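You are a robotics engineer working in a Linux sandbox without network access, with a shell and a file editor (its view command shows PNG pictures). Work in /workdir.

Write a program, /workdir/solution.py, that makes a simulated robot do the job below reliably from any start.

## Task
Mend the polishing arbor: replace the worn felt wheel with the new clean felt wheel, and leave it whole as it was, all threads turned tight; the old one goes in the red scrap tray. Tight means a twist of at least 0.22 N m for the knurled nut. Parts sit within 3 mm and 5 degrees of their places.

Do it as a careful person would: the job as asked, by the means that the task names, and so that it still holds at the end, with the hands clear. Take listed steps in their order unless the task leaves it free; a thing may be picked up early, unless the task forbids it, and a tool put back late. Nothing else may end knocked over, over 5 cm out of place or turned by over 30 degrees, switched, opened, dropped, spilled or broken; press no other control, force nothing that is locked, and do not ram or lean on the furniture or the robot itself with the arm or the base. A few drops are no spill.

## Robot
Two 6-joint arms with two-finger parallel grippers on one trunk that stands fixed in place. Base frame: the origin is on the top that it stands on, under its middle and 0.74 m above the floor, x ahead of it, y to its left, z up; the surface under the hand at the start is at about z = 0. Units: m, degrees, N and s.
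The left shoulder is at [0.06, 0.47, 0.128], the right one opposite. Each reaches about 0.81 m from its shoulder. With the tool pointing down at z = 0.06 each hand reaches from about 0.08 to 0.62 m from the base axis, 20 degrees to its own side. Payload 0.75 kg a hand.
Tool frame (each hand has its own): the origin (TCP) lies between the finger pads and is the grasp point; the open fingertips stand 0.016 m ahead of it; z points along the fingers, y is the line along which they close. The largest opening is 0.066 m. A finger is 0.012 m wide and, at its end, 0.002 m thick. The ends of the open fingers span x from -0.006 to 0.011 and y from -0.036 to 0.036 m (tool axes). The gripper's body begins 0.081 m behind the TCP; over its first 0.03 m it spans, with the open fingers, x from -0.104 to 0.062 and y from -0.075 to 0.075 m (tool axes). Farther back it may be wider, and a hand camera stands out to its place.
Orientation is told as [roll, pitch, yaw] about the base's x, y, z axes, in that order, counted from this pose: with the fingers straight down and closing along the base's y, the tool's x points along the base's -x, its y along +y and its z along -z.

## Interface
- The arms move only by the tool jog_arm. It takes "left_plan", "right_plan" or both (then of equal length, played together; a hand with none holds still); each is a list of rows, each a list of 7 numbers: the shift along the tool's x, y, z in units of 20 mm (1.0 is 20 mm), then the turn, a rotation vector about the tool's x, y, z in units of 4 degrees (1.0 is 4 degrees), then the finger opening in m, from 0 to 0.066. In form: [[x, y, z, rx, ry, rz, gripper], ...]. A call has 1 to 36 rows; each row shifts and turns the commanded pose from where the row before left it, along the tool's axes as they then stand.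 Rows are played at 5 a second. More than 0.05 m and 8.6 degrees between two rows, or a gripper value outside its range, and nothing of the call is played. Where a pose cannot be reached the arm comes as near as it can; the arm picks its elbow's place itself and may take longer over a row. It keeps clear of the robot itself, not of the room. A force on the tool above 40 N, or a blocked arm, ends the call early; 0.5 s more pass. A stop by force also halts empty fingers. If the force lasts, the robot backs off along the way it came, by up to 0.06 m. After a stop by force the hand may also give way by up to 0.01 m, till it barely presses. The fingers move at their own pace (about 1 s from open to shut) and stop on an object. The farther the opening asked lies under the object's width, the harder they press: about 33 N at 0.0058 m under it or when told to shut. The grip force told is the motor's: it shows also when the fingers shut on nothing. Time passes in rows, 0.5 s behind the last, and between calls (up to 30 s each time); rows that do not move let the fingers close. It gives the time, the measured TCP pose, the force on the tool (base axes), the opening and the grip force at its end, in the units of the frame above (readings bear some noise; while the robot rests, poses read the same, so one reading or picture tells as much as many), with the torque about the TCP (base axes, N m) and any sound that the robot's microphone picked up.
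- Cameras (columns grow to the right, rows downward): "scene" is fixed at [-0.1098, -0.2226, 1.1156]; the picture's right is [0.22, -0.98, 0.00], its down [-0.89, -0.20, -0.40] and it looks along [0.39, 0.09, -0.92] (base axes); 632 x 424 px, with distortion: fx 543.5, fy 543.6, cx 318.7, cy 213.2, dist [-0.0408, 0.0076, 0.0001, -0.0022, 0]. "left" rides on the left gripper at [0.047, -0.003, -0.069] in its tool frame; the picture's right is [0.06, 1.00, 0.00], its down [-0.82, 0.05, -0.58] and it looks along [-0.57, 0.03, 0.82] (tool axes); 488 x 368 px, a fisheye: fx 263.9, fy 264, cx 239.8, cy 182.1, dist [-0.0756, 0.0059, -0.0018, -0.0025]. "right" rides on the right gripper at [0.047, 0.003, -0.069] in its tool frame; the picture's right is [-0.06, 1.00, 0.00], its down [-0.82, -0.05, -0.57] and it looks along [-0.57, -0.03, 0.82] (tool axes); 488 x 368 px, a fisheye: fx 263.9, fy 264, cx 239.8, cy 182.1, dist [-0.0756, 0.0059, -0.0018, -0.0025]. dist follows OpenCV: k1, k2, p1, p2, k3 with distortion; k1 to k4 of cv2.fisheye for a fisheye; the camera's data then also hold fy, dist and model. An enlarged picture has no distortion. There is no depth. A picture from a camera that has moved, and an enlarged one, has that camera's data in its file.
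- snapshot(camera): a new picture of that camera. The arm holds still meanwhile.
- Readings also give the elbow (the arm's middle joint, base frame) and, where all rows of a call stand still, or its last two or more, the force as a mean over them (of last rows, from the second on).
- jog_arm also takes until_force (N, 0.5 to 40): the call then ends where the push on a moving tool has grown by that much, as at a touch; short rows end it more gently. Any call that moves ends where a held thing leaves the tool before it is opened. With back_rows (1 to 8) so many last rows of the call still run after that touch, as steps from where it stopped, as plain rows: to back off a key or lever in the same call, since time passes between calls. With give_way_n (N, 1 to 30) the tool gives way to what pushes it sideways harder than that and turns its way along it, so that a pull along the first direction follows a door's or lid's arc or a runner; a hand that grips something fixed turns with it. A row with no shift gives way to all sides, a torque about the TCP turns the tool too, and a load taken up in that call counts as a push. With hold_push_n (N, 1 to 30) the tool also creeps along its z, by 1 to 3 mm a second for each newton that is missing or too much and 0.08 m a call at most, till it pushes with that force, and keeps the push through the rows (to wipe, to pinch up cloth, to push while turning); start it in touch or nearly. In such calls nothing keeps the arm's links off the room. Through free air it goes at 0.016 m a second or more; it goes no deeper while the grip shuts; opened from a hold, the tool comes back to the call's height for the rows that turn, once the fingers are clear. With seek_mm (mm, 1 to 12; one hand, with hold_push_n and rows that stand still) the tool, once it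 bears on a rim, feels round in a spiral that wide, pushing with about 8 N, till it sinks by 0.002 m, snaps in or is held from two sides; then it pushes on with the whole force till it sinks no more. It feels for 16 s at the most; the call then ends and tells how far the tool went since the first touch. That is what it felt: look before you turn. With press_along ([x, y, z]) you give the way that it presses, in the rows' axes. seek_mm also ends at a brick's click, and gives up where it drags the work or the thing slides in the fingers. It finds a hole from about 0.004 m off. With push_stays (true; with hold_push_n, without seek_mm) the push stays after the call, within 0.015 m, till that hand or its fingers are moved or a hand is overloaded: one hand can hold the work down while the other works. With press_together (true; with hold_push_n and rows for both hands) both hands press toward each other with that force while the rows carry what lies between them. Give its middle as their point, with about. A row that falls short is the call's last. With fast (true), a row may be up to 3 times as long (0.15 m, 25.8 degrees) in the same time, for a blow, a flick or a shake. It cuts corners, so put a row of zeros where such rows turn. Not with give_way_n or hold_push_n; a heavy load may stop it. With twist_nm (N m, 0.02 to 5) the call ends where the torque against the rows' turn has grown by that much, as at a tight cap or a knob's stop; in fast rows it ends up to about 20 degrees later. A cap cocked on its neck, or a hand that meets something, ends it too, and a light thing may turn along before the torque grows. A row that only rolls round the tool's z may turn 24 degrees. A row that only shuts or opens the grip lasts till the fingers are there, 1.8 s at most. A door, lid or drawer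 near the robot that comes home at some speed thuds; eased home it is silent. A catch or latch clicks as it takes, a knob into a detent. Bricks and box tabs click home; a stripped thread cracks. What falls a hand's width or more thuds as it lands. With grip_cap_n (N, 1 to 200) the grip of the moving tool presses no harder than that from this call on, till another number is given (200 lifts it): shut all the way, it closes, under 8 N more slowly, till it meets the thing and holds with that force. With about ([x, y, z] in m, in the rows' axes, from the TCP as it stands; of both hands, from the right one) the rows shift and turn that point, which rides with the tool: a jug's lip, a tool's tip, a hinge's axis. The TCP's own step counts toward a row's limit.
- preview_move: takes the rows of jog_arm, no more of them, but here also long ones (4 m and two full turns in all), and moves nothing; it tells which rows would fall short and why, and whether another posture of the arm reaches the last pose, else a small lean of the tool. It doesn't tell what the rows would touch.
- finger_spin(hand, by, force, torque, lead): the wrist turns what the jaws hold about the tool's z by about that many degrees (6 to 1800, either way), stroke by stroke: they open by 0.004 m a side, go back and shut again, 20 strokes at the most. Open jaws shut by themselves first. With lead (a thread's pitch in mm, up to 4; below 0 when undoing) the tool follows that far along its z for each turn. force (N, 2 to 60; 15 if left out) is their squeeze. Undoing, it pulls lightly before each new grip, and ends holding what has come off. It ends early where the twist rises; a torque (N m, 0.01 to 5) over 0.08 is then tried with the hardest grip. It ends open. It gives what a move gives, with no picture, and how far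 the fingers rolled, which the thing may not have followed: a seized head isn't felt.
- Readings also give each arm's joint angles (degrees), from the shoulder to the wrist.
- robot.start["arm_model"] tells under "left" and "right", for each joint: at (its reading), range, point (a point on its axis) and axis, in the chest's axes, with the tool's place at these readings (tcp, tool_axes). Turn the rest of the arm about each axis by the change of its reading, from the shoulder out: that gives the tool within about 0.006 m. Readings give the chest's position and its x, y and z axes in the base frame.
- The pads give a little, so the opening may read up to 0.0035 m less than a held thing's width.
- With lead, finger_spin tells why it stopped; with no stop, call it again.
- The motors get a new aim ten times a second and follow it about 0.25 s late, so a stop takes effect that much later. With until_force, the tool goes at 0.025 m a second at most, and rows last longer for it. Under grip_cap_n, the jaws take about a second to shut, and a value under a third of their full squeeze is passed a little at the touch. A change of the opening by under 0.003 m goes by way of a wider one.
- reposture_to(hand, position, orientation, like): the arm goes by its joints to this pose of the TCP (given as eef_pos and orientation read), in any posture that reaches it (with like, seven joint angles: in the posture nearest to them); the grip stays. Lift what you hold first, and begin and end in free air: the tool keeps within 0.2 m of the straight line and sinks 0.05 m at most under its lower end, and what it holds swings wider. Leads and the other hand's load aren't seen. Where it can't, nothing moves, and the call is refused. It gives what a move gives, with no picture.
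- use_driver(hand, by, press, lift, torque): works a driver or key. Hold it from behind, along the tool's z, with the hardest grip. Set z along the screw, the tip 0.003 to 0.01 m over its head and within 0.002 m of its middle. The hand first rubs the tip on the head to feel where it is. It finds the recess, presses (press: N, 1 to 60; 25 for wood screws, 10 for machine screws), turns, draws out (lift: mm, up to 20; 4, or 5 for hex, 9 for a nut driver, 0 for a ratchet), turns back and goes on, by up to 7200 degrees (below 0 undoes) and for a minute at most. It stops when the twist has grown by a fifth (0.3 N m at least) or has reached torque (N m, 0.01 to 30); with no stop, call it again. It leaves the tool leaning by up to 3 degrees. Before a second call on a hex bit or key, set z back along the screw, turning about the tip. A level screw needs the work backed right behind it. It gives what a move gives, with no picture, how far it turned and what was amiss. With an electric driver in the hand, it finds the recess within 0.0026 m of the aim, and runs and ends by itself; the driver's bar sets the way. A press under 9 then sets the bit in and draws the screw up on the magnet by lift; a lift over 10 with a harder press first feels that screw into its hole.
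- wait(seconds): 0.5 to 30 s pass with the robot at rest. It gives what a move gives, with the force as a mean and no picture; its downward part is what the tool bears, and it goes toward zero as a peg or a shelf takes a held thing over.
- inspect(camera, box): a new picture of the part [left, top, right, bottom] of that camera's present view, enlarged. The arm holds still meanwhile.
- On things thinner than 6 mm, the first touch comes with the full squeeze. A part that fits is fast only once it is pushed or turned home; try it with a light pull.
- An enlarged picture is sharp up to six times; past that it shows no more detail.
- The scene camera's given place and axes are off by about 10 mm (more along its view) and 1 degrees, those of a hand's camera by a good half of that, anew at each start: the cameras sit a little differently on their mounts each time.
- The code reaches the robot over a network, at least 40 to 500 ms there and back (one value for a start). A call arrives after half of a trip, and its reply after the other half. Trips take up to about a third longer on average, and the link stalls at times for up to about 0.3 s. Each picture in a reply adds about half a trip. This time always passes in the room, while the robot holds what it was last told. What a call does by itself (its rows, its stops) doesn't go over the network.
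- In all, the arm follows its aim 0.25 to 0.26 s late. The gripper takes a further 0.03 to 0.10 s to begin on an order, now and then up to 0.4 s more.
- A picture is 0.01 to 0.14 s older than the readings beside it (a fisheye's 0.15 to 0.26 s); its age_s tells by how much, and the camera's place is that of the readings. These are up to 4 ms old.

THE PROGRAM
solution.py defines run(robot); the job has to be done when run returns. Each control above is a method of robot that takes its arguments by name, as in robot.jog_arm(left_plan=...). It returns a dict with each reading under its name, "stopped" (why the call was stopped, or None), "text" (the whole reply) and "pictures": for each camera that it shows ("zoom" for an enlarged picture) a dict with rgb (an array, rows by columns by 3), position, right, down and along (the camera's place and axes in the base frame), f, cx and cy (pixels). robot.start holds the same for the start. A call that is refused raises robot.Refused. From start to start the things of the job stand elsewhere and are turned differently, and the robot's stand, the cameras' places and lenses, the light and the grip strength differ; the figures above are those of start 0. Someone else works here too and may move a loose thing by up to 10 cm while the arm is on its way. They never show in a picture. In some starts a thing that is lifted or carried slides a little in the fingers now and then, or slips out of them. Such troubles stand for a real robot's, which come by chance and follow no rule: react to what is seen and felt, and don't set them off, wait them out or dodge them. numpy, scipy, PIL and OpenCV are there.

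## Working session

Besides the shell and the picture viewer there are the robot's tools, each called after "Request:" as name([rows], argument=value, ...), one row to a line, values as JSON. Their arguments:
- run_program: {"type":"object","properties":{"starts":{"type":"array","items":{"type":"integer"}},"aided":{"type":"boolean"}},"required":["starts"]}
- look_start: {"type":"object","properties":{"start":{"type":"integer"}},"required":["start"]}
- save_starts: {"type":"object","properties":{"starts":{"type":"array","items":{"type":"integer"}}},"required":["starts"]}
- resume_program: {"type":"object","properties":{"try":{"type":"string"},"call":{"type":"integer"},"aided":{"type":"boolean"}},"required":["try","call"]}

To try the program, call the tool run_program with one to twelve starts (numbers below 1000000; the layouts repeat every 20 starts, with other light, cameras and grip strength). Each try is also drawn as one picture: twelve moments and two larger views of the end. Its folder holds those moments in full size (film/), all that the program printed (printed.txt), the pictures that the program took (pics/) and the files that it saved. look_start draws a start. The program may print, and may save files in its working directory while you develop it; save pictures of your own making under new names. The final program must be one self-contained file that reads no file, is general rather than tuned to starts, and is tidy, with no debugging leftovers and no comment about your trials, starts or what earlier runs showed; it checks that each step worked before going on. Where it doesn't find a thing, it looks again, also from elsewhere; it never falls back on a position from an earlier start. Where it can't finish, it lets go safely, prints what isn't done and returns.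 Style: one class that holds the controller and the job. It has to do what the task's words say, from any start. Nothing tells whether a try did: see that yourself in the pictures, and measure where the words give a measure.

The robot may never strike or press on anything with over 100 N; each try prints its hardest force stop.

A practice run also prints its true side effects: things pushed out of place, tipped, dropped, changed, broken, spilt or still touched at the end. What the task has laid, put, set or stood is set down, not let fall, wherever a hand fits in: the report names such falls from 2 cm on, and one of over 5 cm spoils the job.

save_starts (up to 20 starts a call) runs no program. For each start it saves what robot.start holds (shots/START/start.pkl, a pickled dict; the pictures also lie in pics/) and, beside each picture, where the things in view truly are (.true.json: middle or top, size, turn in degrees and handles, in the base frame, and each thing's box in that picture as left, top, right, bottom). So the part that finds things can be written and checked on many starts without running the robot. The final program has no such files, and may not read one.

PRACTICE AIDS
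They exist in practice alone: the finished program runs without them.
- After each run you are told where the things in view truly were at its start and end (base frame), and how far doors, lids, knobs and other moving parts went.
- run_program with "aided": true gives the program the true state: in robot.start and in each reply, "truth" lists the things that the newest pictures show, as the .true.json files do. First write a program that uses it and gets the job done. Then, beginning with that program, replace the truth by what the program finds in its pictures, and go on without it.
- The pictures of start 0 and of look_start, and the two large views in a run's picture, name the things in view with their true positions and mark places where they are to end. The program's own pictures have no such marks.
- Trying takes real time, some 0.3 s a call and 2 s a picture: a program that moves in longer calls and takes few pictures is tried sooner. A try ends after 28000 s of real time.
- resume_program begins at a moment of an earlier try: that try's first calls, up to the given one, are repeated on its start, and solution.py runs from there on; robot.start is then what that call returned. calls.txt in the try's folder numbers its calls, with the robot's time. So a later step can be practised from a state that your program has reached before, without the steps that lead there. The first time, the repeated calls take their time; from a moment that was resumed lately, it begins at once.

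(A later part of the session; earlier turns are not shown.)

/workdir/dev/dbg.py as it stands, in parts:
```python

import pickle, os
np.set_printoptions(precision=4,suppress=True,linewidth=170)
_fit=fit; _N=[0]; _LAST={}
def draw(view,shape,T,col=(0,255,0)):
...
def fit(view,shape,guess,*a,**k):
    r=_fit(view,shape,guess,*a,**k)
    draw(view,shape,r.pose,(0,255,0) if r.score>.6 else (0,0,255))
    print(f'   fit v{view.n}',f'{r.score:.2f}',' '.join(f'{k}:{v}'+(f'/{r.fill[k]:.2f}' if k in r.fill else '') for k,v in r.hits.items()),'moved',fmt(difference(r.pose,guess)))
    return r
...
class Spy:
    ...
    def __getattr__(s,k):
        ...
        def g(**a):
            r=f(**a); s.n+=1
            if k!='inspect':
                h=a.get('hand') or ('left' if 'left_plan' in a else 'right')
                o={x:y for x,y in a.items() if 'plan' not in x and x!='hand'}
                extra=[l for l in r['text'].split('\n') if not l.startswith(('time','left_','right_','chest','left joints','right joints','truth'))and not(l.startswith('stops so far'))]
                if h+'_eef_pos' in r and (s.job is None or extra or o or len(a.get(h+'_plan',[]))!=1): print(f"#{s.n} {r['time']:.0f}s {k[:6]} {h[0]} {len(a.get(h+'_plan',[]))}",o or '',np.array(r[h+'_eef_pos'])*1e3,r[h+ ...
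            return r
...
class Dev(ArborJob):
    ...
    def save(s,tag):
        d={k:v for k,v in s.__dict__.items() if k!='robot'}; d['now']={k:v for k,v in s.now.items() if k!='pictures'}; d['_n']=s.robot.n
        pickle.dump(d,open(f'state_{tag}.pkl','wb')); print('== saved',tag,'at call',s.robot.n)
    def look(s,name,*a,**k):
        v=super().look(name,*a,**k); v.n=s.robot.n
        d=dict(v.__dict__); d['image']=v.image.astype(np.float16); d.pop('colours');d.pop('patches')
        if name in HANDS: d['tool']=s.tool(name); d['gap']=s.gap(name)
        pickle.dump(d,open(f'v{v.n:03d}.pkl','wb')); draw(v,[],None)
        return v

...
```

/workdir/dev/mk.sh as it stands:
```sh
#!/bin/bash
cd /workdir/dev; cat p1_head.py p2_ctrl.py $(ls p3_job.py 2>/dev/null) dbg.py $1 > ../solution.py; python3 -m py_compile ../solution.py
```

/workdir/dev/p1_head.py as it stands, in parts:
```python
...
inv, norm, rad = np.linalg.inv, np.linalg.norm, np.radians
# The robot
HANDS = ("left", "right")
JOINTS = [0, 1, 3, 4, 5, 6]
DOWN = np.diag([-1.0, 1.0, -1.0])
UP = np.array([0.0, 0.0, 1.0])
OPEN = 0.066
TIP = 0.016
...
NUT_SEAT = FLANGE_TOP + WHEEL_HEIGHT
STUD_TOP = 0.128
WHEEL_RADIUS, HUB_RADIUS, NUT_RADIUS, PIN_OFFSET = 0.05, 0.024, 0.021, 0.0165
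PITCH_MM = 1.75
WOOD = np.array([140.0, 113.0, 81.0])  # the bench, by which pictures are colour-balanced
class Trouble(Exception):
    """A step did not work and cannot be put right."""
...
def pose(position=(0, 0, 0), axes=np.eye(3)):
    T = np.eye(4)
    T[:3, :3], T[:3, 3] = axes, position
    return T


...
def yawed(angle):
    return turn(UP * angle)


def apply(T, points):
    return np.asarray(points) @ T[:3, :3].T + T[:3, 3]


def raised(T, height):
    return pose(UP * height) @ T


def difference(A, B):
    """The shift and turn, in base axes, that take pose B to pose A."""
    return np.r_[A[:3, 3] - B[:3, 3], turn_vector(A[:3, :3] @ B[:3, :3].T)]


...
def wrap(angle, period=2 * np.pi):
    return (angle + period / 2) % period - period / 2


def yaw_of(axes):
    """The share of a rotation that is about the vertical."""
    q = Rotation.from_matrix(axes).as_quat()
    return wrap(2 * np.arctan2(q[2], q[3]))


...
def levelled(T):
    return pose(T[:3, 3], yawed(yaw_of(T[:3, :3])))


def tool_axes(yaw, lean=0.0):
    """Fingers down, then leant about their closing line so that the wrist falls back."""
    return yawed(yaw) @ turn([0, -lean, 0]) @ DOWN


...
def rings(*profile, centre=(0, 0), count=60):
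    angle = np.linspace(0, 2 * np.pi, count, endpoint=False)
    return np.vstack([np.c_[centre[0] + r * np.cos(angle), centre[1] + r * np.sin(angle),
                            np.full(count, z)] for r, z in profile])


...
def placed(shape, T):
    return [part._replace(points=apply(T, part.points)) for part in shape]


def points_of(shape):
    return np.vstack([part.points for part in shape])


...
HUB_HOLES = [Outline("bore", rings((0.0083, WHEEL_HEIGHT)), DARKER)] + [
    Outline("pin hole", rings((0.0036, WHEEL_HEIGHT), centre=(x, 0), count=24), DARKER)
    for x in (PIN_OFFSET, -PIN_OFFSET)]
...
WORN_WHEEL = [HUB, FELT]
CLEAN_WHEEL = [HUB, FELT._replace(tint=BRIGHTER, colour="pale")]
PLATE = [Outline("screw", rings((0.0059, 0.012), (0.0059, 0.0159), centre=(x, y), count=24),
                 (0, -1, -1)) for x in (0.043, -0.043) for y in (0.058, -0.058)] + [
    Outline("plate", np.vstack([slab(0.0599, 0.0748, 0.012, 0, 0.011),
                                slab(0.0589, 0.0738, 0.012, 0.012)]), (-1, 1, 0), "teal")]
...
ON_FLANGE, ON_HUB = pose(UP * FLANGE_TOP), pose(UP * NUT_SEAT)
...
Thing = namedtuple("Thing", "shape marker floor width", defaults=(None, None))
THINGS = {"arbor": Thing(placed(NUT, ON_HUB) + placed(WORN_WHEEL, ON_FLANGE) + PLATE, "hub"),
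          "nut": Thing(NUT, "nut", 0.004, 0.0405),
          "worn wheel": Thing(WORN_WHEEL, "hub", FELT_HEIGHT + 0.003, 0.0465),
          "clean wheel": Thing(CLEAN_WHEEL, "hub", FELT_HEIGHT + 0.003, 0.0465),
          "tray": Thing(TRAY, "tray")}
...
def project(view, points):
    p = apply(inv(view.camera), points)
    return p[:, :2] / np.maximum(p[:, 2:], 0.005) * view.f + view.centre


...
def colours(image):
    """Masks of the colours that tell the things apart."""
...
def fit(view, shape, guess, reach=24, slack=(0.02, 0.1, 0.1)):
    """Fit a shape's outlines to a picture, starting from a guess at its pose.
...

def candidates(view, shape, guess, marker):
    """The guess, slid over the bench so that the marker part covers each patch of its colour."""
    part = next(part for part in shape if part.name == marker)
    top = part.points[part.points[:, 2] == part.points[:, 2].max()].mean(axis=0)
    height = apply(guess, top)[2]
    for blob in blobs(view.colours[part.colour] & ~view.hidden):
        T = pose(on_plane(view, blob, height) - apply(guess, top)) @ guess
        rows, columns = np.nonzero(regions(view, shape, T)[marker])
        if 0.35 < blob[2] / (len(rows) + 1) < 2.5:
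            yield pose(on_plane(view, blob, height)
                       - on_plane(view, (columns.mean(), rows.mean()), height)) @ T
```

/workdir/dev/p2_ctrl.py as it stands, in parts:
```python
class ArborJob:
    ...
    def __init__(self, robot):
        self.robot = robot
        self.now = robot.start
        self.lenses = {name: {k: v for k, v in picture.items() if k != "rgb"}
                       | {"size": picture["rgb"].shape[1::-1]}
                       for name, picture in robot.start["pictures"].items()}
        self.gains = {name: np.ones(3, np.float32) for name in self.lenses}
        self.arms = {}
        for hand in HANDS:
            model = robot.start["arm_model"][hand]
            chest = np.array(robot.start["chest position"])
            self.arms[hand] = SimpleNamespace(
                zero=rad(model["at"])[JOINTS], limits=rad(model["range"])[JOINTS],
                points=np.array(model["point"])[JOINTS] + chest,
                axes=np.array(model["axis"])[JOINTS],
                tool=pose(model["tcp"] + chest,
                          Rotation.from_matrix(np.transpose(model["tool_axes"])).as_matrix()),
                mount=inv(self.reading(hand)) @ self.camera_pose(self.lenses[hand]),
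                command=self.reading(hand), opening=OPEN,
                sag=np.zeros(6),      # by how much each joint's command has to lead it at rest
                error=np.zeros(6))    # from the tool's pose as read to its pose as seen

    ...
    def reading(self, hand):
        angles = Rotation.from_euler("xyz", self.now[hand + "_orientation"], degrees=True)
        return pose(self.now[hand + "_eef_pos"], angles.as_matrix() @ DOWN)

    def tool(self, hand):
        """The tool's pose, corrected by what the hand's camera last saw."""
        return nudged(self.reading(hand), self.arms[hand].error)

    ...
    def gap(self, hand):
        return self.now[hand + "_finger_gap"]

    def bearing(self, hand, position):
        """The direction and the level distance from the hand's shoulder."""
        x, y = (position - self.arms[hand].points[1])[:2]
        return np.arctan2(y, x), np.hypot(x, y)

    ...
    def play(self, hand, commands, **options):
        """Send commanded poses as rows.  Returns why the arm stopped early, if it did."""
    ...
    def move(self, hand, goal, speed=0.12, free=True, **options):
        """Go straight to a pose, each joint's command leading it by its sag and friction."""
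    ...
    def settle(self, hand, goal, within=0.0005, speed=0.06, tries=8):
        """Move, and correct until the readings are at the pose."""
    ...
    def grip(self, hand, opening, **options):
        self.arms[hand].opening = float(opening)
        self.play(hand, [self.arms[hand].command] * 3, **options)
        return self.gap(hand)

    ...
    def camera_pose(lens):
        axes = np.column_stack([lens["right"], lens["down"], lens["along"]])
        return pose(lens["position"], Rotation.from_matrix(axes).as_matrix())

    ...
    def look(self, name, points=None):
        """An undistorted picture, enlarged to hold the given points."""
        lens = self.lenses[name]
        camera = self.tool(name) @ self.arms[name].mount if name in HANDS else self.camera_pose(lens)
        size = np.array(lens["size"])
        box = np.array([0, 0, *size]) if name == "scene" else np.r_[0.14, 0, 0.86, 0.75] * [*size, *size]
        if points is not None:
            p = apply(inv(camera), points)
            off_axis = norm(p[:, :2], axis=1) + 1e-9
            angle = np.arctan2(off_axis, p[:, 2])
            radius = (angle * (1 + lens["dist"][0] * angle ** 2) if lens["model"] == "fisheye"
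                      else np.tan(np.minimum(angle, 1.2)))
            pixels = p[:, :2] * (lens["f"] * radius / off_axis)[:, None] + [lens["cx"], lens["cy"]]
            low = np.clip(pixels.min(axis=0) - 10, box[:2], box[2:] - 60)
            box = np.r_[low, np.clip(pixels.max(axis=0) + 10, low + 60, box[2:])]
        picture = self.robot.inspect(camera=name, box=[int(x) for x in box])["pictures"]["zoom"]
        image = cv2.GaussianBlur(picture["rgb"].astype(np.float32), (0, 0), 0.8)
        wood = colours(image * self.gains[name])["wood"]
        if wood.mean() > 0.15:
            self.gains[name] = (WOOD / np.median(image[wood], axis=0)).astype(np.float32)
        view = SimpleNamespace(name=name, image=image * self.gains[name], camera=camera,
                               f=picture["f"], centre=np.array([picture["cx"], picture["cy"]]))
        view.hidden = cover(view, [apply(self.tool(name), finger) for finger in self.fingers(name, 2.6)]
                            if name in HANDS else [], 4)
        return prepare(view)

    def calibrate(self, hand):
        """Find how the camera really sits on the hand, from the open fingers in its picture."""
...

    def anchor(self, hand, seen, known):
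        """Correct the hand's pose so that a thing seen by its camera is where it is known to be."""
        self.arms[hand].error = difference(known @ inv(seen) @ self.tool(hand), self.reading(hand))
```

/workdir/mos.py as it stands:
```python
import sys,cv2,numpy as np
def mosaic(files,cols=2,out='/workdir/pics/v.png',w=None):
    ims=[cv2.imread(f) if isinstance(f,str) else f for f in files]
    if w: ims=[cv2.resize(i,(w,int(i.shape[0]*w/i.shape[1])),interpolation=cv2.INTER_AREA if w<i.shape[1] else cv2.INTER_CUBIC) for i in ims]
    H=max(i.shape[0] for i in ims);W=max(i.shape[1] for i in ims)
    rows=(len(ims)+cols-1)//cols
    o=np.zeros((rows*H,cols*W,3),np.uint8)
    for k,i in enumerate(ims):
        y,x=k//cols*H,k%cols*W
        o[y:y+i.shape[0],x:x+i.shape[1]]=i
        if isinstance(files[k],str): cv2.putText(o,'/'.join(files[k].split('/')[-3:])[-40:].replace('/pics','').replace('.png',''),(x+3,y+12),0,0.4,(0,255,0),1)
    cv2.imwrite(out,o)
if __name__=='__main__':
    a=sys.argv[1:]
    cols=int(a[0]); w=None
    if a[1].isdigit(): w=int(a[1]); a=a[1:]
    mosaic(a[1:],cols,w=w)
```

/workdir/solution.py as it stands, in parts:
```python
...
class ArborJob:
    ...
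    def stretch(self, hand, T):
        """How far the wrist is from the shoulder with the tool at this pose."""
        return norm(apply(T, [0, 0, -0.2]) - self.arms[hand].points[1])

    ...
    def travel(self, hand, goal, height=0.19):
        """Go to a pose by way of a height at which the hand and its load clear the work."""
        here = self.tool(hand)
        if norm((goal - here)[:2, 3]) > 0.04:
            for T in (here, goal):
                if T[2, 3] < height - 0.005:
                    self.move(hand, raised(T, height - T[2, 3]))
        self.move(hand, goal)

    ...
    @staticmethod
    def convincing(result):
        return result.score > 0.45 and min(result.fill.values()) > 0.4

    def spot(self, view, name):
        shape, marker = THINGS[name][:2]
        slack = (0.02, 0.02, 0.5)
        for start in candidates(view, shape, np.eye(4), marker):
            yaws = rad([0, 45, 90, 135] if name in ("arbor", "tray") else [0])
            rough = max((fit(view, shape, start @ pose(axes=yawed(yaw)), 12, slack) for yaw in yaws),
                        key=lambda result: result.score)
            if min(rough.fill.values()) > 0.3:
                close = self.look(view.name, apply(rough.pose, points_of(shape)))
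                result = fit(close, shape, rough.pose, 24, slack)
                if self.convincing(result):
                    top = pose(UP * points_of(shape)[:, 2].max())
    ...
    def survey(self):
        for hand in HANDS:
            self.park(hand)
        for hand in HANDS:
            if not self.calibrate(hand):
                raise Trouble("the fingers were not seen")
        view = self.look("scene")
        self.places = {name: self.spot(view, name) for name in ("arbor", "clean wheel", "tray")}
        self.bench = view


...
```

```bash
cd /workdir/dev; python3 - <<'E'
s=open('dbg.py').read()
s=s.replace("_fit=fit;","_LOG=[]\ndef log(*a):\n    with open('log.txt','a') as f: print(*a,file=f)\ndef say(*a): log(*a); print(*a)\n_fit=fit;")
s=s.replace("print(f'   fit","log(f'   fit").replace('print(f"#{s.n}','log(f"#{s.n}').replace("print('== saved'","log('== saved'")
open('dbg.py','w').write(s)
s=open('p2_ctrl.py').read()
s=s.replace('''        self.arms = {}
''','''        self.scene = self.camera_pose(self.lenses["scene"])
        self.things, self.places = dict(THINGS), {}
        self.arms = {}
''')
s=s.replace("if name in HANDS else self.camera_pose(lens)","if name in HANDS else self.scene")
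s=s.replace('''    def anchor(self, hand, seen, known):
        """Correct the hand's pose so that a thing seen by its camera is where it is known to be."""
        self.arms[hand].error = difference(known @ inv(seen) @ self.tool(hand), self.reading(hand))
''','''    def anchor(self, name, seen, known):
        """Correct a camera's pose so that a thing it has seen is where it is known to be."""
        if name in HANDS:
            self.arms[name].error = difference(known @ inv(seen) @ self.tool(name), self.reading(name))
        else:
            self.scene = known @ inv(seen) @ self.scene
''')
open('p2_ctrl.py','w').write(s)
s=open('p1_head.py').read()
s=s.replace('''def candidates(''','''def convincing(result):
    return result.score > 0.45 and min(result.fill.values()) > 0.4


def turned_to_holes(view, T):
    """A wheel's pose, turned about its axis so that the pin holes lie on the darkest spots."""
    def brightness(T):
        pixels = project(view, apply(T, points_of(HUB_HOLES[1:]) * 0.7 + 0.3 * np.repeat(
            [part.points.mean(axis=0) for part in HUB_HOLES[1:]], 24, axis=0)))
        return cv2.remap(view.image[..., 2], *pixels.T[:, None].astype(np.float32), cv2.INTER_LINEAR).mean()
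    return min((T @ pose(axes=yawed(angle)) for angle in rad(np.arange(-90, 90, 2))), key=brightness)


def candidates(''')
open('p1_head.py','w').write(s)
E
cat > p3_job.py <<'E'
    # ------------------------------------------------------------ getting about

    def stretch(self, hand, T):
        """How far the wrist is from the shoulder with the tool at this pose."""
        return norm(apply(T, [0, 0, -0.2]) - self.arms[hand].points[1])

    def facing(self, hand, position, lean=0.0):
        return pose(position, tool_axes(self.bearing(hand, position)[0], lean))

    def least_lean(self, hand, *positions):
        return next((lean for lean in rad(np.arange(0, 60, 2)) if all(
            self.stretch(hand, self.facing(hand, p, lean)) < 0.555 for p in positions)), np.inf)

    def travel(self, hand, goal, height=0.19):
        """Go to a pose by way of a height at which the hand and its load clear the work."""
        here = self.tool(hand)
        if norm((goal - here)[:2, 3]) > 0.07:
            for T in (here, goal):
                if T[2, 3] < height - 0.005:
                    self.move(hand, raised(T, height - T[2, 3]))
        self.move(hand, goal)

    def park(self, hand):
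        shoulder = self.arms[hand].points[1]
        self.travel(hand, self.facing(hand, np.array([shoulder[0] + 0.2, 0.9 * shoulder[1], 0.28])))

    def roll(self, hand, angle, rise=0.0, step=rad(22), **options):
        """Turn the upright tool anticlockwise about its own axis, rising as it goes."""
        start, count = self.arms[hand].command, int(np.ceil(abs(angle) / step))
        return self.play(hand, [start @ pose(-UP * rise * k / count, yawed(-angle * k / count))
                                for k in range(1, count + 1)], **options)

    def wrist_roll(self, hand):
        T = self.reading(hand)
        return wrap(yaw_of(T[:3, :3] @ DOWN) - self.bearing(hand, T[:3, 3])[0])

    # ------------------------------------------------------------ finding things

    def examine(self, camera, shape, guess, slack=(0.02, 0.1, 0.1)):
        """The pose of a shape that is near where it is expected, or None."""
        view = self.look(camera, apply(guess, points_of(shape)))
        result = fit(view, shape, guess, 30, slack)
        if convincing(result) and shape in (WORN_WHEEL, CLEAN_WHEEL):
            result = fit(view, HUB_HOLES + shape, turned_to_holes(view, result.pose), 6, slack)
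        return result.pose if convincing(result) else None

    def find(self, camera, name, guess):
        """The pose of a thing that is anywhere in a camera's view, or None."""
        shape, marker = self.things[name][:2]
        view = self.look(camera)
        reach, slack = (12, (0.02, 0.02, 0.5)) if camera == "scene" else (40, (0.02, 0.1, 0.5))
        for start in candidates(view, shape, guess, marker):
            yaws = rad([0, 45, 90, 135] if name in ("arbor", "tray") else [0])
            rough = max((fit(view, shape, start @ pose(axes=yawed(yaw)), reach, slack) for yaw in yaws),
                        key=lambda result: result.score)
            if min(rough.fill.values()) > 0.3:
                seen = self.examine(camera, shape, rough.pose, slack)
                if seen is not None:
                    return seen
        return None

    def observe(self, hand, name):
        """Look at a thing from a hand, and bring the hand's error and the thing's place up to date."""
        known = self.places[name]
        seen = self.examine(hand, self.things[name].shape, known)
        if seen is None:
            seen = self.find(hand, name, known)
        if seen is None:
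            return False
        if name != "arbor":
            self.places[name] = pose(seen[:3, 3] * [1, 1, 0], levelled(seen)[:3, :3])
        elif abs(wrap(yaw_of(seen[:3, :3]) - yaw_of(known[:3, :3]))) > np.pi / 2:
            seen = seen @ pose(axes=yawed(np.pi))
        self.anchor(hand, seen, self.places[name])
        return True

    def search(self, name):
        seen = self.find("scene", name, np.eye(4))
        if seen is None:
            raise Trouble(f"the {name} was not found")
        foot = seen[:3, 3] - (seen - self.scene)[:3, 3] * seen[2, 3] / (seen - self.scene)[2, 3]
        self.places[name] = pose(foot, levelled(seen)[:3, :3])
        if name == "arbor":
            self.anchor("scene", seen, self.places[name])

    def free_spot(self, hand):
        """A bare place on the bench, clear of the work and within the hand's easy reach."""
        view, arbor = self.bench, self.places["arbor"][:3, 3]
        spots = []
        for x in np.arange(0.08, arbor[0] + 0.03, 0.02):
            for y in np.arange(-0.4, 0.4, 0.02):
                p = np.array([x, y, 0])
                room = min([norm(p) - 0.03] + [norm(p - T[:3, 3]) for T in self.places.values()])
                pixels = project(view, rings((0.02, 0), (0.05, 0), centre=(x, y), count=16)).astype(int)
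                inside = ((pixels >= 0) & (pixels < view.image.shape[1::-1])).all()
                if inside and 0.25 < self.bearing(hand, p)[1] < 0.5:
                    bare = view.colours["wood"][pixels[:, 1], pixels[:, 0]].mean()
                    spots.append((bare + 10 * min(room, 0.19) - norm(p - arbor), x, y))
        return np.r_[max(spots)[1:], 0]

    # ------------------------------------------------------------ handling

    def grasp_pose(self, name, T, axes):
        """The tool's pose for holding a thing that stands at T."""
        tips = np.array([[-0.003, 0, TIP], [0.009, 0, TIP]]) @ axes.T
        pad = axes @ [0, 0, 0.009]
        return pose(T[:3, 3] + [-pad[0], -pad[1], self.things[name].floor - tips[:, 2].min()], axes)

    def holds(self, hand, name):
        return abs(self.gap(hand) - self.things[name].width) < 0.004

    def approach(self, hand, name, goal, heights):
        """Come down on a pose by a thing, looking at the thing from each of these heights."""
        for height in heights:
            self.travel(hand, raised(goal(), height))
            if not self.observe(hand, name):
                raise Trouble(f"the {name} is not where it was")
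        self.settle(hand, goal())

    def lower(self, hand, goal, beyond=0.015):
        """Lower the hand in steps through a pose until its load bears.  Returns the height over it."""
        self.move(hand, raised(goal, 0.012), 0.06)
        for height in np.arange(0.008, -beyond, -0.003):
            stopped = self.move(hand, raised(goal, height), free=False)
            over = (self.tool(hand) - goal)[2, 3]
            if stopped or over - height > 0.003:
                self.move(hand, self.tool(hand), free=False)
                return over
        raise Trouble("nothing bears the load")

    def release(self, hand):
        self.grip(hand, OPEN)
        self.move(hand, raised(self.tool(hand), 0.04), 0.06)

    # ------------------------------------------------------------ the job

    def survey(self):
        for hand in HANDS:
            self.park(hand)
        for hand in HANDS:
            if not self.calibrate(hand):
                raise Trouble("the fingers were not seen")
        for name in ("arbor", "clean wheel", "tray"):
            self.search(name)
        self.bench = self.look("scene")
        arbor = self.places["arbor"][:3, 3]
        hand = min(HANDS, key=lambda hand: self.bearing(hand, arbor)[1])
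        self.travel(hand, self.facing(hand, arbor + 0.23 * UP) @ pose([0.04, 0, 0]))
        if not self.observe(hand, "arbor"):
            raise Trouble("arbor")
        shift = pose(-self.arms[hand].error[:3] * [1, 1, 0])
        self.arms[hand].error[:2] = 0
        self.scene = self.bench.camera = shift @ self.scene
        self.places = {name: shift @ T for name, T in self.places.items()}
        return hand

    def regrip_nut(self, hand, roll, rise):
        """Open, wind the wrist to this roll, and grip the nut at this height over its seat."""
        self.grip(hand, 0.054)
        self.roll(hand, roll - self.wrist_roll(hand))
        axes = tool_axes(yaw_of(self.tool(hand)[:3, :3] @ DOWN))
        goal = self.grasp_pose("nut", raised(self.places["arbor"], NUT_SEAT + rise), axes)
        self.settle(hand, goal, 0.0008)
        self.grip(hand, 0)

    def remove_nut(self, hand):
        arbor = self.places["arbor"]
        axes = self.facing(hand, arbor[:3, 3])[:3, :3]
        self.approach(hand, "arbor", lambda: self.grasp_pose("nut", arbor @ ON_HUB, axes), (0.03,))
        rise = 0.0
        for stroke in range(14):
            self.regrip_nut(hand, -STROKE / 2, rise)
            if not self.holds(hand, "nut"):
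                raise Trouble("no nut")
            self.roll(hand, STROKE, LEAD)
            rise = min(rise + LEAD, STUD_TOP - NUT_SEAT)
            here = self.tool(hand)
            self.move(hand, raised(here, 0.006), free=False)
            if (self.tool(hand) - here)[2, 3] > 0.0035:
                break
            self.move(hand, here, free=False)
        else:
            raise Trouble("the nut does not come off")
        self.move(hand, raised(here, 0.04), 0.05)
        self.roll(hand, -self.wrist_roll(hand))
        self.things["arbor"] = Thing(placed(WORN_WHEEL, ON_FLANGE) + PLATE, "hub")
        spot = self.facing(hand, self.free_spot(hand))
        self.places["nut"] = pose(spot[:3, 3])
        goal = self.grasp_pose("nut", spot, spot[:3, :3])
        self.travel(hand, raised(goal, 0.03))
        self.lower(hand, goal)
        self.release(hand)
        self.observe(hand, "nut")

    def scrap_worn_wheel(self):
        arbor, tray = self.places["arbor"], self.places["tray"]
        leans = {hand: self.least_lean(hand, arbor[:3, 3] + 0.19 * UP, tray[:3, 3] + 0.1 * UP)
                 for hand in HANDS}
        hand = min(HANDS, key=leans.get)
        self.park(OTHER[hand])
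        axes = self.facing(hand, arbor[:3, 3], leans[hand])[:3, :3]
        goal = self.grasp_pose("worn wheel", arbor @ ON_FLANGE, axes)
        self.approach(hand, "arbor", lambda: goal, (0.06, 0.03, 0))
        self.grip(hand, 0)
        self.move(hand, raised(goal, 0.07), 0.03, free=False)
        self.things["arbor"] = Thing(PLATE, "plate")
        goal = self.grasp_pose("worn wheel", raised(tray, 0.004), self.facing(hand, tray[:3, 3], leans[hand])[:3, :3])
        self.move(hand, raised(goal, 0.14))
        self.move(hand, raised(goal, 0.04))
        self.look(hand)
        self.lower(hand, goal)
        self.release(hand)
        self.look(hand)
        return hand

E
sed -i 's/^PITCH_MM = 1.75/STROKE = rad(300)                     # one turn of the wrist\nLEAD = 0.00175 * STROKE \/ (2 * np.pi)  # and how far it moves the nut/; s/^HANDS = ("left", "right")/HANDS = ("left", "right")\nOTHER = dict(zip(HANDS, HANDS[::-1]))/' p1_head.py
sed -i 's/if convincing(result) and shape in (WORN_WHEEL, CLEAN_WHEEL):/if convincing(result) and shape[-1].name == "felt":/' p3_job.py
cat > e6.py <<'E'
def run(robot):
    j=Dev(robot)
    h=j.survey()
    for k,T in j.places.items(): say('PLACE',k,T[:3,3],np.degrees(yaw_of(T[:3,:3])))
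    j.remove_nut(h); j.save('nut'); say('nut at',j.places['nut'][:3,3])
    h=j.scrap_worn_wheel(); j.save('worn')
    j.park(h)
    A=j.places['arbor']
    j.look('scene',apply(A,rings((0.04,0.0),(0.04,.13))))
    for h in HANDS:
        for lean,z,back in ((30,0.17,0.05),(55,0.10,0.07)):
            T=j.facing(h,A[:3,3]+z*UP,rad(lean)); T[:3,3]-=back*yawed(j.bearing(h,A[:3,3])[0])[:,0]
            j.travel(h,T); j.observe(h,'arbor')
            j.look(h,apply(A,np.vstack([rings((0.04,0.0),(0.02,.13)),points_of(PLATE)])))
        j.park(h)
    j.save('end')
E
./mk.sh e6.py
```

```text
(no output)
```

Request:
run_program(starts=[1,3], aided=true)

```text
start 1: the program crashed; ended at 183 s after 111 calls; force stops 0; side effects: none; picture: runs/013_start1/film.png
truly, at the start (base frame, m): clean felt wheel middle [0.343, 0.282, 0.022], turned 26.0 degrees; knurled nut middle [0.255, 0.07, 0.126], turned -90.0 degrees; worn felt wheel middle [0.255, 0.07, 0.095], turned -90.0 degrees; felt scrap top [0.26, -0.16, 0.004], turned -93.0 degrees; red scrap tray middle [0.26, -0.16, 0.015], turned -93.0 degrees; leaflet middle [0.549, 0.107, 0.133], turned -89.0 degrees
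truly, at the end (base frame, m): clean felt wheel middle [0.343, 0.282, 0.022], turned 26.0 degrees; knurled nut middle [0.172, 0.233, 0.009], turned -77.0 degrees; worn felt wheel middle [0.255, 0.07, 0.095], turned -90.0 degrees; felt scrap top [0.26, -0.16, 0.004], turned -93.0 degrees; red scrap tray middle [0.26, -0.16, 0.015], turned -93.0 degrees; leaflet middle [0.549, 0.107, 0.133], turned -89.0 degrees
PLACE arbor [0.2623 0.0752 0.    ] 0.36430215390341875
PLACE clean wheel [0.3527 0.2913 0.    ] 23.617550747825288
PLACE tray [ 0.2665 -0.1572  0.    ] 87.01592708046904
Traceback (most recent call last):
  File "solution.py", line 811, in run
    j.remove_nut(h); j.save('nut'); say('nut at',j.places['nut'][:3,3])
                     ~~~~~~^^^^^^^
  File "solution.py", line 797, in save
    pickle.dump(d,open(f'state_{tag}.pkl','wb')); log('== saved',tag,'at call',s.robot.n)
    ~~~~~~~~~~~^^^^^^^^^^^^^^^^^^^^^^^^^^^^^^^^^
_pickle.PicklingError: Can't pickle <class '<run_path>.Thing'>: import of module '<run_path>' failed

start 3: the program crashed; ended at 154 s after 103 calls; force stops 0; side effects: none; picture: runs/013_start3/film.png
truly, at the start (base frame, m): clean felt wheel middle [0.392, 0.153, 0.022], turned -141.0 degrees; knurled nut middle [0.305, 0.02, 0.126], turned -90.0 degrees; worn felt wheel middle [0.305, 0.02, 0.095], turned -90.0 degrees; felt scrap top [0.31, -0.21, 0.004], turned -93.0 degrees; red scrap tray middle [0.31, -0.21, 0.015], turned -93.0 degrees; leaflet middle [0.603, -0.027, 0.133], turned -91.0 degrees
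truly, at the end (base frame, m): clean felt wheel middle [0.392, 0.153, 0.022], turned -141.0 degrees; knurled nut middle [0.155, 0.153, 0.009], turned -28.0 degrees; worn felt wheel middle [0.305, 0.02, 0.095], turned -90.0 degrees; felt scrap top [0.31, -0.21, 0.004], turned -93.0 degrees; red scrap tray middle [0.31, -0.21, 0.015], turned -93.0 degrees
PLACE arbor [0.3093 0.0264 0.    ] 0.9110426716027638
PLACE clean wheel [0.3945 0.1608 0.    ] 39.49360072359883
PLACE tray [ 0.3278 -0.2044  0.    ] -2.2142742673174474
Traceback (most recent call last):
  File "solution.py", line 811, in run
    j.remove_nut(h); j.save('nut'); say('nut at',j.places['nut'][:3,3])
                     ~~~~~~^^^^^^^
  File "solution.py", line 797, in save
    pickle.dump(d,open(f'state_{tag}.pkl','wb')); log('== saved',tag,'at call',s.robot.n)
    ~~~~~~~~~~~^^^^^^^^^^^^^^^^^^^^^^^^^^^^^^^^^
_pickle.PicklingError: Can't pickle <class '<run_path>.Thing'>: import of module '<run_path>' failed
```

```bash
cd /workdir/dev; python3 - <<'E'
s=open('dbg.py').read()
s=s.replace("import pickle, os\n","import pickle, os, sys, types\n_m=types.ModuleType('arb'); sys.modules['arb']=_m\nfor _c in (Thing,Outline): _c.__module__='arb'; setattr(_m,_c.__name__,_c)\n")
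open('dbg.py','w').write(s)
E
./mk.sh e6.py; tail -32 ../runs/013_start3/log.txt | cut -c1-190
```

```text
#42 59s jog_ar l 3  [307.1  25.5 138. ] [-2.0, -1.2, 149.6] F [1.9, -2.3, -1.7] M 0.02 g 0.0411 32.7 
#43 62s jog_ar l 14  [308.4  26.2 139.3] [0.0, -2.3, 89.2] F [4.4, -6.6, 1.1] M -0.01 g 0.0411 32.8 
#46 66s jog_ar l 3  [308.4  26.2 139.5] [0.0, -2.3, 89.3] F [1.2, -2.2, -0.5] M 0.02 g 0.0543 0.1 
#47 69s jog_ar l 14  [308.6  26.  139.7] [-2.0, -1.0, 149.4] F [-0.6, 2.1, -2.6] M -0.03 g 0.0543 0.1 
#50 72s jog_ar l 3  [308.5  24.5 140.7] [-1.9, -1.0, 149.8] F [-2.4, 3.8, 0.5] M 0.0 g 0.0414 33.3 
#51 76s jog_ar l 14  [308.6  24.5 141.7] [0.0, -2.1, 89.2] F [-0.4, 1.7, 1.6] M -0.03 g 0.0413 32.9 
#54 80s jog_ar l 3  [308.4  24.8 141.9] [0.0, -2.3, 89.3] F [-2.7, 4.3, -2.1] M -0.05 g 0.0542 0.1 
#55 83s jog_ar l 14  [308.4  24.  141.2] [-1.7, -0.9, 149.4] F [1.3, -3.6, -2.9] M -0.04 g 0.0542 0.1 
#58 86s jog_ar l 3  [308.2  25.1 141.6] [-1.7, -1.1, 149.5] F [2.1, -3.2, 0.5] M -0.04 g 0.0412 32.7 
#59 90s jog_ar l 14  [308.4  25.1 142.9] [0.1, -1.9, 89.1] F [2.9, -6.7, -2.1] M -0.04 g 0.0412 32.7 
#62 94s jog_ar l 3  [308.3  25.3 143.1] [0.2, -2.1, 89.2] F [-2.7, 6.1, -2.7] M 0.03 g 0.0542 0.0 
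#63 97s jog_ar l 14  [308.1  25.5 143.3] [-1.6, -1.0, 149.4] F [5.9, -8.9, 0.9] M -0.01 g 0.0542 0.0 
#66 100s jog_ar l 3  [308.   25.1 143.5] [-1.6, -1.3, 149.2] F [-6.3, 11.3, -0.1] M -0.01 g 0.0413 32.6 
#67 104s jog_ar l 14  [308.5  25.3 144.9] [0.3, -2.1, 88.9] F [-3.2, 6.2, 1.5] M -0.05 g 0.0413 32.9 
#70 108s jog_ar l 3  [308.4  25.4 145.1] [0.5, -2.6, 89.0] F [-2.5, 5.3, -2.6] M 0.0 g 0.0543 0.1 
#71 111s jog_ar l 14  [309.2  24.5 144.4] [-1.7, -1.2, 149.4] F [5.2, -9.7, 0.8] M -0.01 g 0.0543 0.0 
#75 115s jog_ar l 3  [307.7  25.1 144.6] [-1.5, -0.9, 149.3] F [9.9, -19.1, 4.0] M 0.0 g 0.0413 32.7 
#76 118s jog_ar l 14  [308.1  23.2 146.7] [-0.2, -1.2, 88.8] F [5.5, -10.7, -1.7] M -0.04 g 0.0402 29.8 
#79 122s jog_ar l 3  [306.9  24.3 146.3] [0.1, -1.4, 89.0] F [-2.7, 4.3, -1.4] M -0.02 g 0.0541 0.0 
#80 126s jog_ar l 14  [307.5  24.9 144.5] [-1.2, -0.8, 149.2] F [-2.0, 4.3, -1.9] M 0.0 g 0.0541 0.0 
#84 130s jog_ar l 3  [309.   25.  145.7] [-2.0, -0.9, 149.2] F [-4.2, 7.9, -0.3] M 0.0 g 0.0402 32.5 
#85 134s jog_ar l 14  [308.5  24.5 146.5] [0.1, -2.3, 89.0] F [-7.0, 12.9, -1.6] M -0.01 g 0.0402 32.4 
#87 136s jog_ar l 5  [309.   24.7 185.9] [0.2, -2.5, 89.1] F [-8.5, 15.6, -7.5] M 0.0 g 0.0402 32.6 
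#88 138s jog_ar l 7  [309.3  24.6 185.4] [1.1, 2.3, -60.6] F [-5.9, 10.4, -4.6] M 0.01 g 0.0402 32.6 
#89 141s jog_ar l 10  [157.7 158.2 192.5] [0.7, 1.0, -72.2] F [3.2, -9.0, 2.0] M 0.01 g 0.0402 32.4 
#90 143s jog_ar l 7  [160.7 158.8  50.2] [0.6, 1.8, -72.1] F [0.8, -1.5, 2.2] M 0.04 g 0.0402 33.0 
#91 144s jog_ar l 2  [159.7 158.2  31.7] [0.6, 1.8, -72.1] F [1.5, -1.3, 2.8] M -0.02 g 0.0402 32.5 
#99 152s jog_ar l 3  [159.3 157.9  17.6] [0.7, 1.4, -72.3] F [1.0, -1.2, 1.1] M 0.03 g 0.0661 0.0 
#100 153s jog_ar l 5  [159.1 160.   54.7] [0.7, 1.6, -72.2] F [0.2, 0.4, -6.7] M 0.02 g 0.0661 0.1 
   fit v101 0.33 hole:9 rim:96 nut:0/0.83 moved mm   1.0  -1.5  -0.5 deg   1.9   0.9   2.1
   fit v102 0.82 hole:12 rim:46 nut:0/0.77 moved mm  -0.7   1.6   0.2 deg   1.4   0.4   3.2
   fit v103 0.69 hole:28 rim:197 nut:0/0.82 moved mm   0.3  -0.7  -0.9 deg  -1.4  -0.6   1.4
```

Request:
run_program(starts=[1,3], aided=true)

```text
start 1: the program crashed; ended at 12 s after 8 calls; force stops 0; side effects: none; picture: runs/014_start1/film.png
truly, at the start (base frame, m): clean felt wheel middle [0.343, 0.282, 0.022], turned 26.0 degrees; knurled nut middle [0.255, 0.07, 0.126], turned -90.0 degrees; worn felt wheel middle [0.255, 0.07, 0.095], turned -90.0 degrees; felt scrap top [0.26, -0.16, 0.004], turned -93.0 degrees; red scrap tray middle [0.26, -0.16, 0.015], turned -93.0 degrees; leaflet middle [0.549, 0.107, 0.133], turned -89.0 degrees
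truly, at the end (base frame, m): clean felt wheel middle [0.343, 0.282, 0.022], turned 26.0 degrees; knurled nut middle [0.255, 0.07, 0.126], turned -90.0 degrees; worn felt wheel middle [0.255, 0.07, 0.095], turned -90.0 degrees; felt scrap top [0.26, -0.16, 0.004], turned -93.0 degrees; red scrap tray middle [0.26, -0.16, 0.015], turned -93.0 degrees
Traceback (most recent call last):
  File "solution.py", line 811, in run
    h=j.survey()
  File "solution.py", line 678, in survey
    self.search(name)
    ~~~~~~~~~~~^^^^^^
  File "solution.py", line 614, in search
    raise Trouble(f"the {name} was not found")
<run_path>.Trouble: the clean wheel was not found

start 3: the program ran to its end; ended at 221 s after 154 calls; force stops 0; side effects: none; picture: runs/014_start3/film.png
truly, at the start (base frame, m): clean felt wheel middle [0.392, 0.153, 0.022], turned -141.0 degrees; knurled nut middle [0.305, 0.02, 0.126], turned -90.0 degrees; worn felt wheel middle [0.305, 0.02, 0.095], turned -90.0 degrees; felt scrap top [0.31, -0.21, 0.004], turned -93.0 degrees; red scrap tray middle [0.31, -0.21, 0.015], turned -93.0 degrees; leaflet middle [0.603, -0.027, 0.133], turned -91.0 degrees
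truly, at the end (base frame, m): clean felt wheel middle [0.392, 0.153, 0.022], turned -141.0 degrees; knurled nut middle [0.155, 0.154, 0.009], turned 41.0 degrees; worn felt wheel middle [0.315, -0.205, 0.026], turned -108.0 degrees; felt scrap top [0.312, -0.208, 0.004], turned -93.0 degrees; red scrap tray middle [0.312, -0.208, 0.015], turned -93.0 degrees
PLACE arbor [0.3098 0.0264 0.    ] -179.11349637813638
PLACE clean wheel [0.3949 0.1608 0.    ] 39.74055870456224
PLACE tray [ 0.3173 -0.2029  0.    ] 88.18371657102726
nut at [ 0.1616  0.1593 -0.    ]
```

```bash
cd /workdir; tail -4 runs/014_start1/log.txt | cut -c1-150; sed -n '/== saved nut/,$p' runs/014_start3/log.txt | cut -c1-170; ls runs/014_start3/*.png | tail -16
```

```text
   fit v7 0.20 hub:3/0.68 felt:5/0.00 moved mm  -5.8  -7.6   2.7 deg  -0.1   0.4  -4.1
   fit v7 0.74 hub:14/0.71 felt:14/0.72 moved mm   3.1   4.2  -2.0 deg  -0.4  -0.3   9.3
   fit v8 0.52 hub:49/0.96 felt:99/0.73 moved mm  -9.3 -13.4   5.3 deg  -0.5   0.7   1.9
   fit v8 0.43 bore:12 pin hole:6 hub:56/0.96 felt:76/0.72 moved mm   0.1   0.2  -0.4 deg   0.7  -0.5  -1.0
== saved nut at call 95
nut at [ 0.1616  0.1593 -0.    ]
#96 145s jog_ar l 7  [159.6 160.1 187.8] [0.7, 2.1, -71.7] F [0.6, -0.5, -5.0] M 0.0 g 0.0662 0.0 
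#97 148s jog_ar l 14  [256.1 421.6 278.3] [1.3, 0.6, -13.8] F [-4.6, 0.6, -4.8] M -0.03 g 0.0662 0.1 
#98 153s jog_ar r 21  [306.9  24.9 187.7] [-0.4, -17.7, 63.3] F [-5.6, -11.6, -4.3] M -0.03 g 0.0661 0.1 
   fit v100 0.79 hub:98/0.90 felt:199/0.97 screw:24 plate:41/0.94 moved mm  -1.4  -6.4  -3.6 deg  -0.4  -1.0  -2.7
#101 155s jog_ar r 2  [304.9  19.6 145.1] [-1.1, -17.5, 60.7] F [6.1, 13.6, 1.7] M -0.01 g 0.0661 0.2 
   fit v102 0.84 hub:101/0.89 felt:218/0.97 screw:22 plate:62/0.96 moved mm  -0.1  -0.1   0.1 deg   0.0  -0.1   0.2
#103 157s jog_ar r 2  [304.7  17.7 118.4] [-1.3, -18.3, 61.2] F [0.5, 0.5, 3.1] M -0.05 g 0.0661 0.1 
   fit v104 0.82 hub:84/0.86 felt:158/0.98 screw:23 plate:85/0.97 moved mm  -0.2  -0.6  -0.6 deg  -0.0   0.1   0.1
#113 166s jog_ar r 3  [303.1  17.7 118.9] [-1.1, -18.0, 61.2] F [-2.7, -4.0, -0.2] M -0.05 g 0.0472 33.2 
#114 169s jog_ar r 13  [303.6  18.1 184.1] [-1.0, -17.5, 61.4] F [-4.3, -8.1, -5.4] M 0.02 g 0.0472 32.5 
#115 172s jog_ar r 11  [ 308.8 -210.1  191.8] [-0.6, -18.9, 44.2] F [4.4, 7.1, 1.0] M 0.04 g 0.0472 32.6 
#116 174s jog_ar r 6  [ 311.7 -211.2   90.6] [-0.9, -18.6, 43.4] F [0.9, 1.5, 2.8] M -0.04 g 0.0472 32.6 
#118 175s jog_ar r 3  [ 310.2 -210.1   62.5] [-0.9, -18.6, 44.1] F [0.3, 0.5, 2.3] M 0.0 g 0.0472 32.9 
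#125 182s jog_ar r 3  [ 311.9 -208.8   51.3] [-0.8, -19.3, 43.9] F [0.9, 1.7, -1.0] M 0.0 g 0.066 0.1 
#126 183s jog_ar r 5  [ 310.5 -209.5   90. ] [-0.7, -19.1, 43.7] F [1.0, 1.3, -6.5] M 0.07 g 0.066 0.0 
== saved worn at call 127
#128 186s jog_ar r 5  [ 310.6 -209.4  185.6] [-0.7, -19.1, 43.9] F [-0.4, 1.7, -5.8] M 0.0 g 0.066 0.0 
#129 189s jog_ar r 12  [ 253.9 -430.4  274.8] [0.3, -1.2, 10.9] F [-0.1, 1.5, -4.5] M -0.01 g 0.066 0.1 
#131 193s jog_ar l 17  [281.   68.4 189.2] [1.7, -28.1, -61.4] F [-4.5, 7.9, -2.3] M 0.0 g 0.0662 0.0 
   fit v133 0.54 screw:27 plate:120/0.82 moved mm  -1.9  -3.5  -4.2 deg   0.3   0.3  -0.3
#135 196s jog_ar l 6  [275.9  77.2 109.3] [1.1, -49.0, -61.7] F [-0.2, -2.6, 4.2] M 0.07 g 0.0662 0.0 left hand out of reach, approached as far as the arm can: row 4 (row
   fit v136 0.42 screw:8 plate:124/0.89 moved mm   4.5  -5.1  -1.7 deg   0.0  -0.3   0.0
   fit v137 0.27 screw:12 plate:53/0.54 moved mm  16.1  19.3  18.2 deg   3.7  15.3   1.5
   fit v137 0.09 screw:12 plate:8/0.44 moved mm  -0.3  23.9  22.5 deg   7.8  11.3 -19.1
   fit v137 0.19 screw:8 plate:47/0.63 moved mm   3.9  -5.4  11.7 deg   2.8  10.8  -4.9
   fit v137 0.06 screw:7 plate:13/0.53 moved mm  20.4   8.5   4.5 deg  -5.6  14.8 -21.2
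   fit v138 0.30 screw:5 plate:52/0.46 moved mm   0.1  10.4  -0.9 deg  -3.4  -1.2  -0.3
   fit v137 0.19 screw:6 plate:11/0.81 moved mm  -5.2  11.9   0.0 deg  -5.8  -3.4  -7.5
   fit v137 0.46 screw:17 plate:32/0.78 moved mm -10.7   0.9  -0.7 deg   5.9  -3.7   9.2
   fit v137 0.26 screw:16 plate:11/0.74 moved mm -11.6   8.1   5.5 deg   3.2  -5.9 -27.6
   fit v137 0.39 screw:12 plate:29/0.79 moved mm   5.3   8.3  -3.3 deg   0.4  -5.8   3.6
   fit v139 0.33 screw:6 plate:26/0.92 moved mm -20.7   7.1  -0.6 deg  -6.5   4.5   0.1
   fit v137 0.34 screw:20 plate:7/0.23 moved mm  12.5  12.8  21.5 deg  -0.9  -6.5  -5.5
   fit v137 0.35 screw:23 plate:5/0.24 moved mm  -0.9  -2.9   4.7 deg -13.1 -13.6  -2.2
   fit v137 0.35 screw:20 plate:8/0.25 moved mm   6.4   1.2  21.3 deg  -1.5  -4.9 -13.2
   fit v137 0.39 screw:24 plate:7/0.17 moved mm   1.1   3.2  22.1 deg  -0.5  -4.2  10.0
#141 200s jog_ar l 5  [278.5  75.2 178.6] [1.7, -42.0, -61.6] F [0.1, -1.1, -5.8] M -0.04 g 0.0662 0.0 
#142 204s jog_ar l 16  [260.1 406.1 295.3] [4.6, 5.3, -13.6] F [-4.4, 2.3, -6.6] M -0.02 g 0.0662 0.1 
#143 209s jog_ar r 19  [279.5 -22.  186.1] [-1.7, -29.7, 61.7] F [-3.2, -5.9, 0.0] M -0.02 g 0.066 0.0 
   fit v145 0.51 screw:29 plate:122/0.82 moved mm  -2.5   3.5  -0.6 deg  -0.6   0.1   0.2
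#147 212s jog_ar r 6  [272.6 -34.5 108.5] [-0.9, -49.9, 61.4] F [-0.2, 1.3, 2.1] M -0.17 g 0.066 0.0 right hand out of reach, approached as far as the arm can: row 4 (row
   fit v148 0.41 screw:9 plate:124/0.90 moved mm  -8.2   4.3  -0.6 deg   0.2   1.2   1.8
   fit v149 0.46 screw:16 plate:92/0.90 moved mm  17.8  21.1   0.1 deg   0.3   2.1   0.9
   fit v149 0.07 screw:8 plate:10/0.54 moved mm  -4.4   4.2   1.2 deg   1.4   3.6  -5.8
   fit v149 0.22 screw:11 plate:48/0.63 moved mm   4.0  -2.4   9.7 deg  -3.8  14.2   8.9
   fit v149 0.08 screw:5 plate:4/0.39 moved mm -23.3 -33.5  19.6 deg   2.6   3.5  -2.3
   fit v150 0.43 screw:20 plate:118/0.90 moved mm   0.2   0.4   0.2 deg   0.2   0.0   0.0
   fit v149 0.32 screw:15 plate:7/0.75 moved mm -27.8   4.0  12.7 deg   3.9   4.3  -7.4
   fit v149 0.20 screw:9 plate:4/0.72 moved mm   0.0  22.6   3.3 deg   4.2  -0.8  -5.6
   fit v149 0.31 screw:9 plate:12/0.76 moved mm   1.1   7.6   2.6 deg   9.5   4.3   8.9
   fit v149 0.29 screw:15 plate:8/0.75 moved mm  -2.9   6.1   5.4 deg  -0.6   1.5  -6.4
   fit v151 0.18 screw:7 plate:30/0.77 moved mm  -9.4  -5.3   9.2 deg   9.8  -1.4  11.7
#153 216s jog_ar r 5  [272.1 -30.5 179.2] [-1.2, -43.3, 62.0] F [-0.8, 2.3, -5.8] M 0.06 g 0.066 0.0 
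#154 220s jog_ar r 18  [ 259.6 -415.9  297.4] [-5.1, 3.9, 9.4] F [-3.2, -1.6, -5.5] M 0.04 g 0.066 0.0 
== saved end at call 154
runs/014_start3/v127_right.png
runs/014_start3/v130_scene.png
runs/014_start3/v133_left.png
runs/014_start3/v134_left.png
runs/014_start3/v136_left.png
runs/014_start3/v137_left.png
runs/014_start3/v138_left.png
runs/014_start3/v139_left.png
runs/014_start3/v140_left.png
runs/014_start3/v145_right.png
runs/014_start3/v146_right.png
runs/014_start3/v148_right.png
runs/014_start3/v149_right.png
runs/014_start3/v150_right.png
runs/014_start3/v151_right.png
runs/014_start3/v152_right.png
```

```bash
cd /workdir/runs/014_start3; python3 ../../mos.py 4 470 v104_right.png v117_right.png v127_right.png v130_scene.png v133_left.png v136_left.png v145_right.png v148_right.png ../014_start1/v008_scene.png v095_left.png
```

```text
(no output)
```

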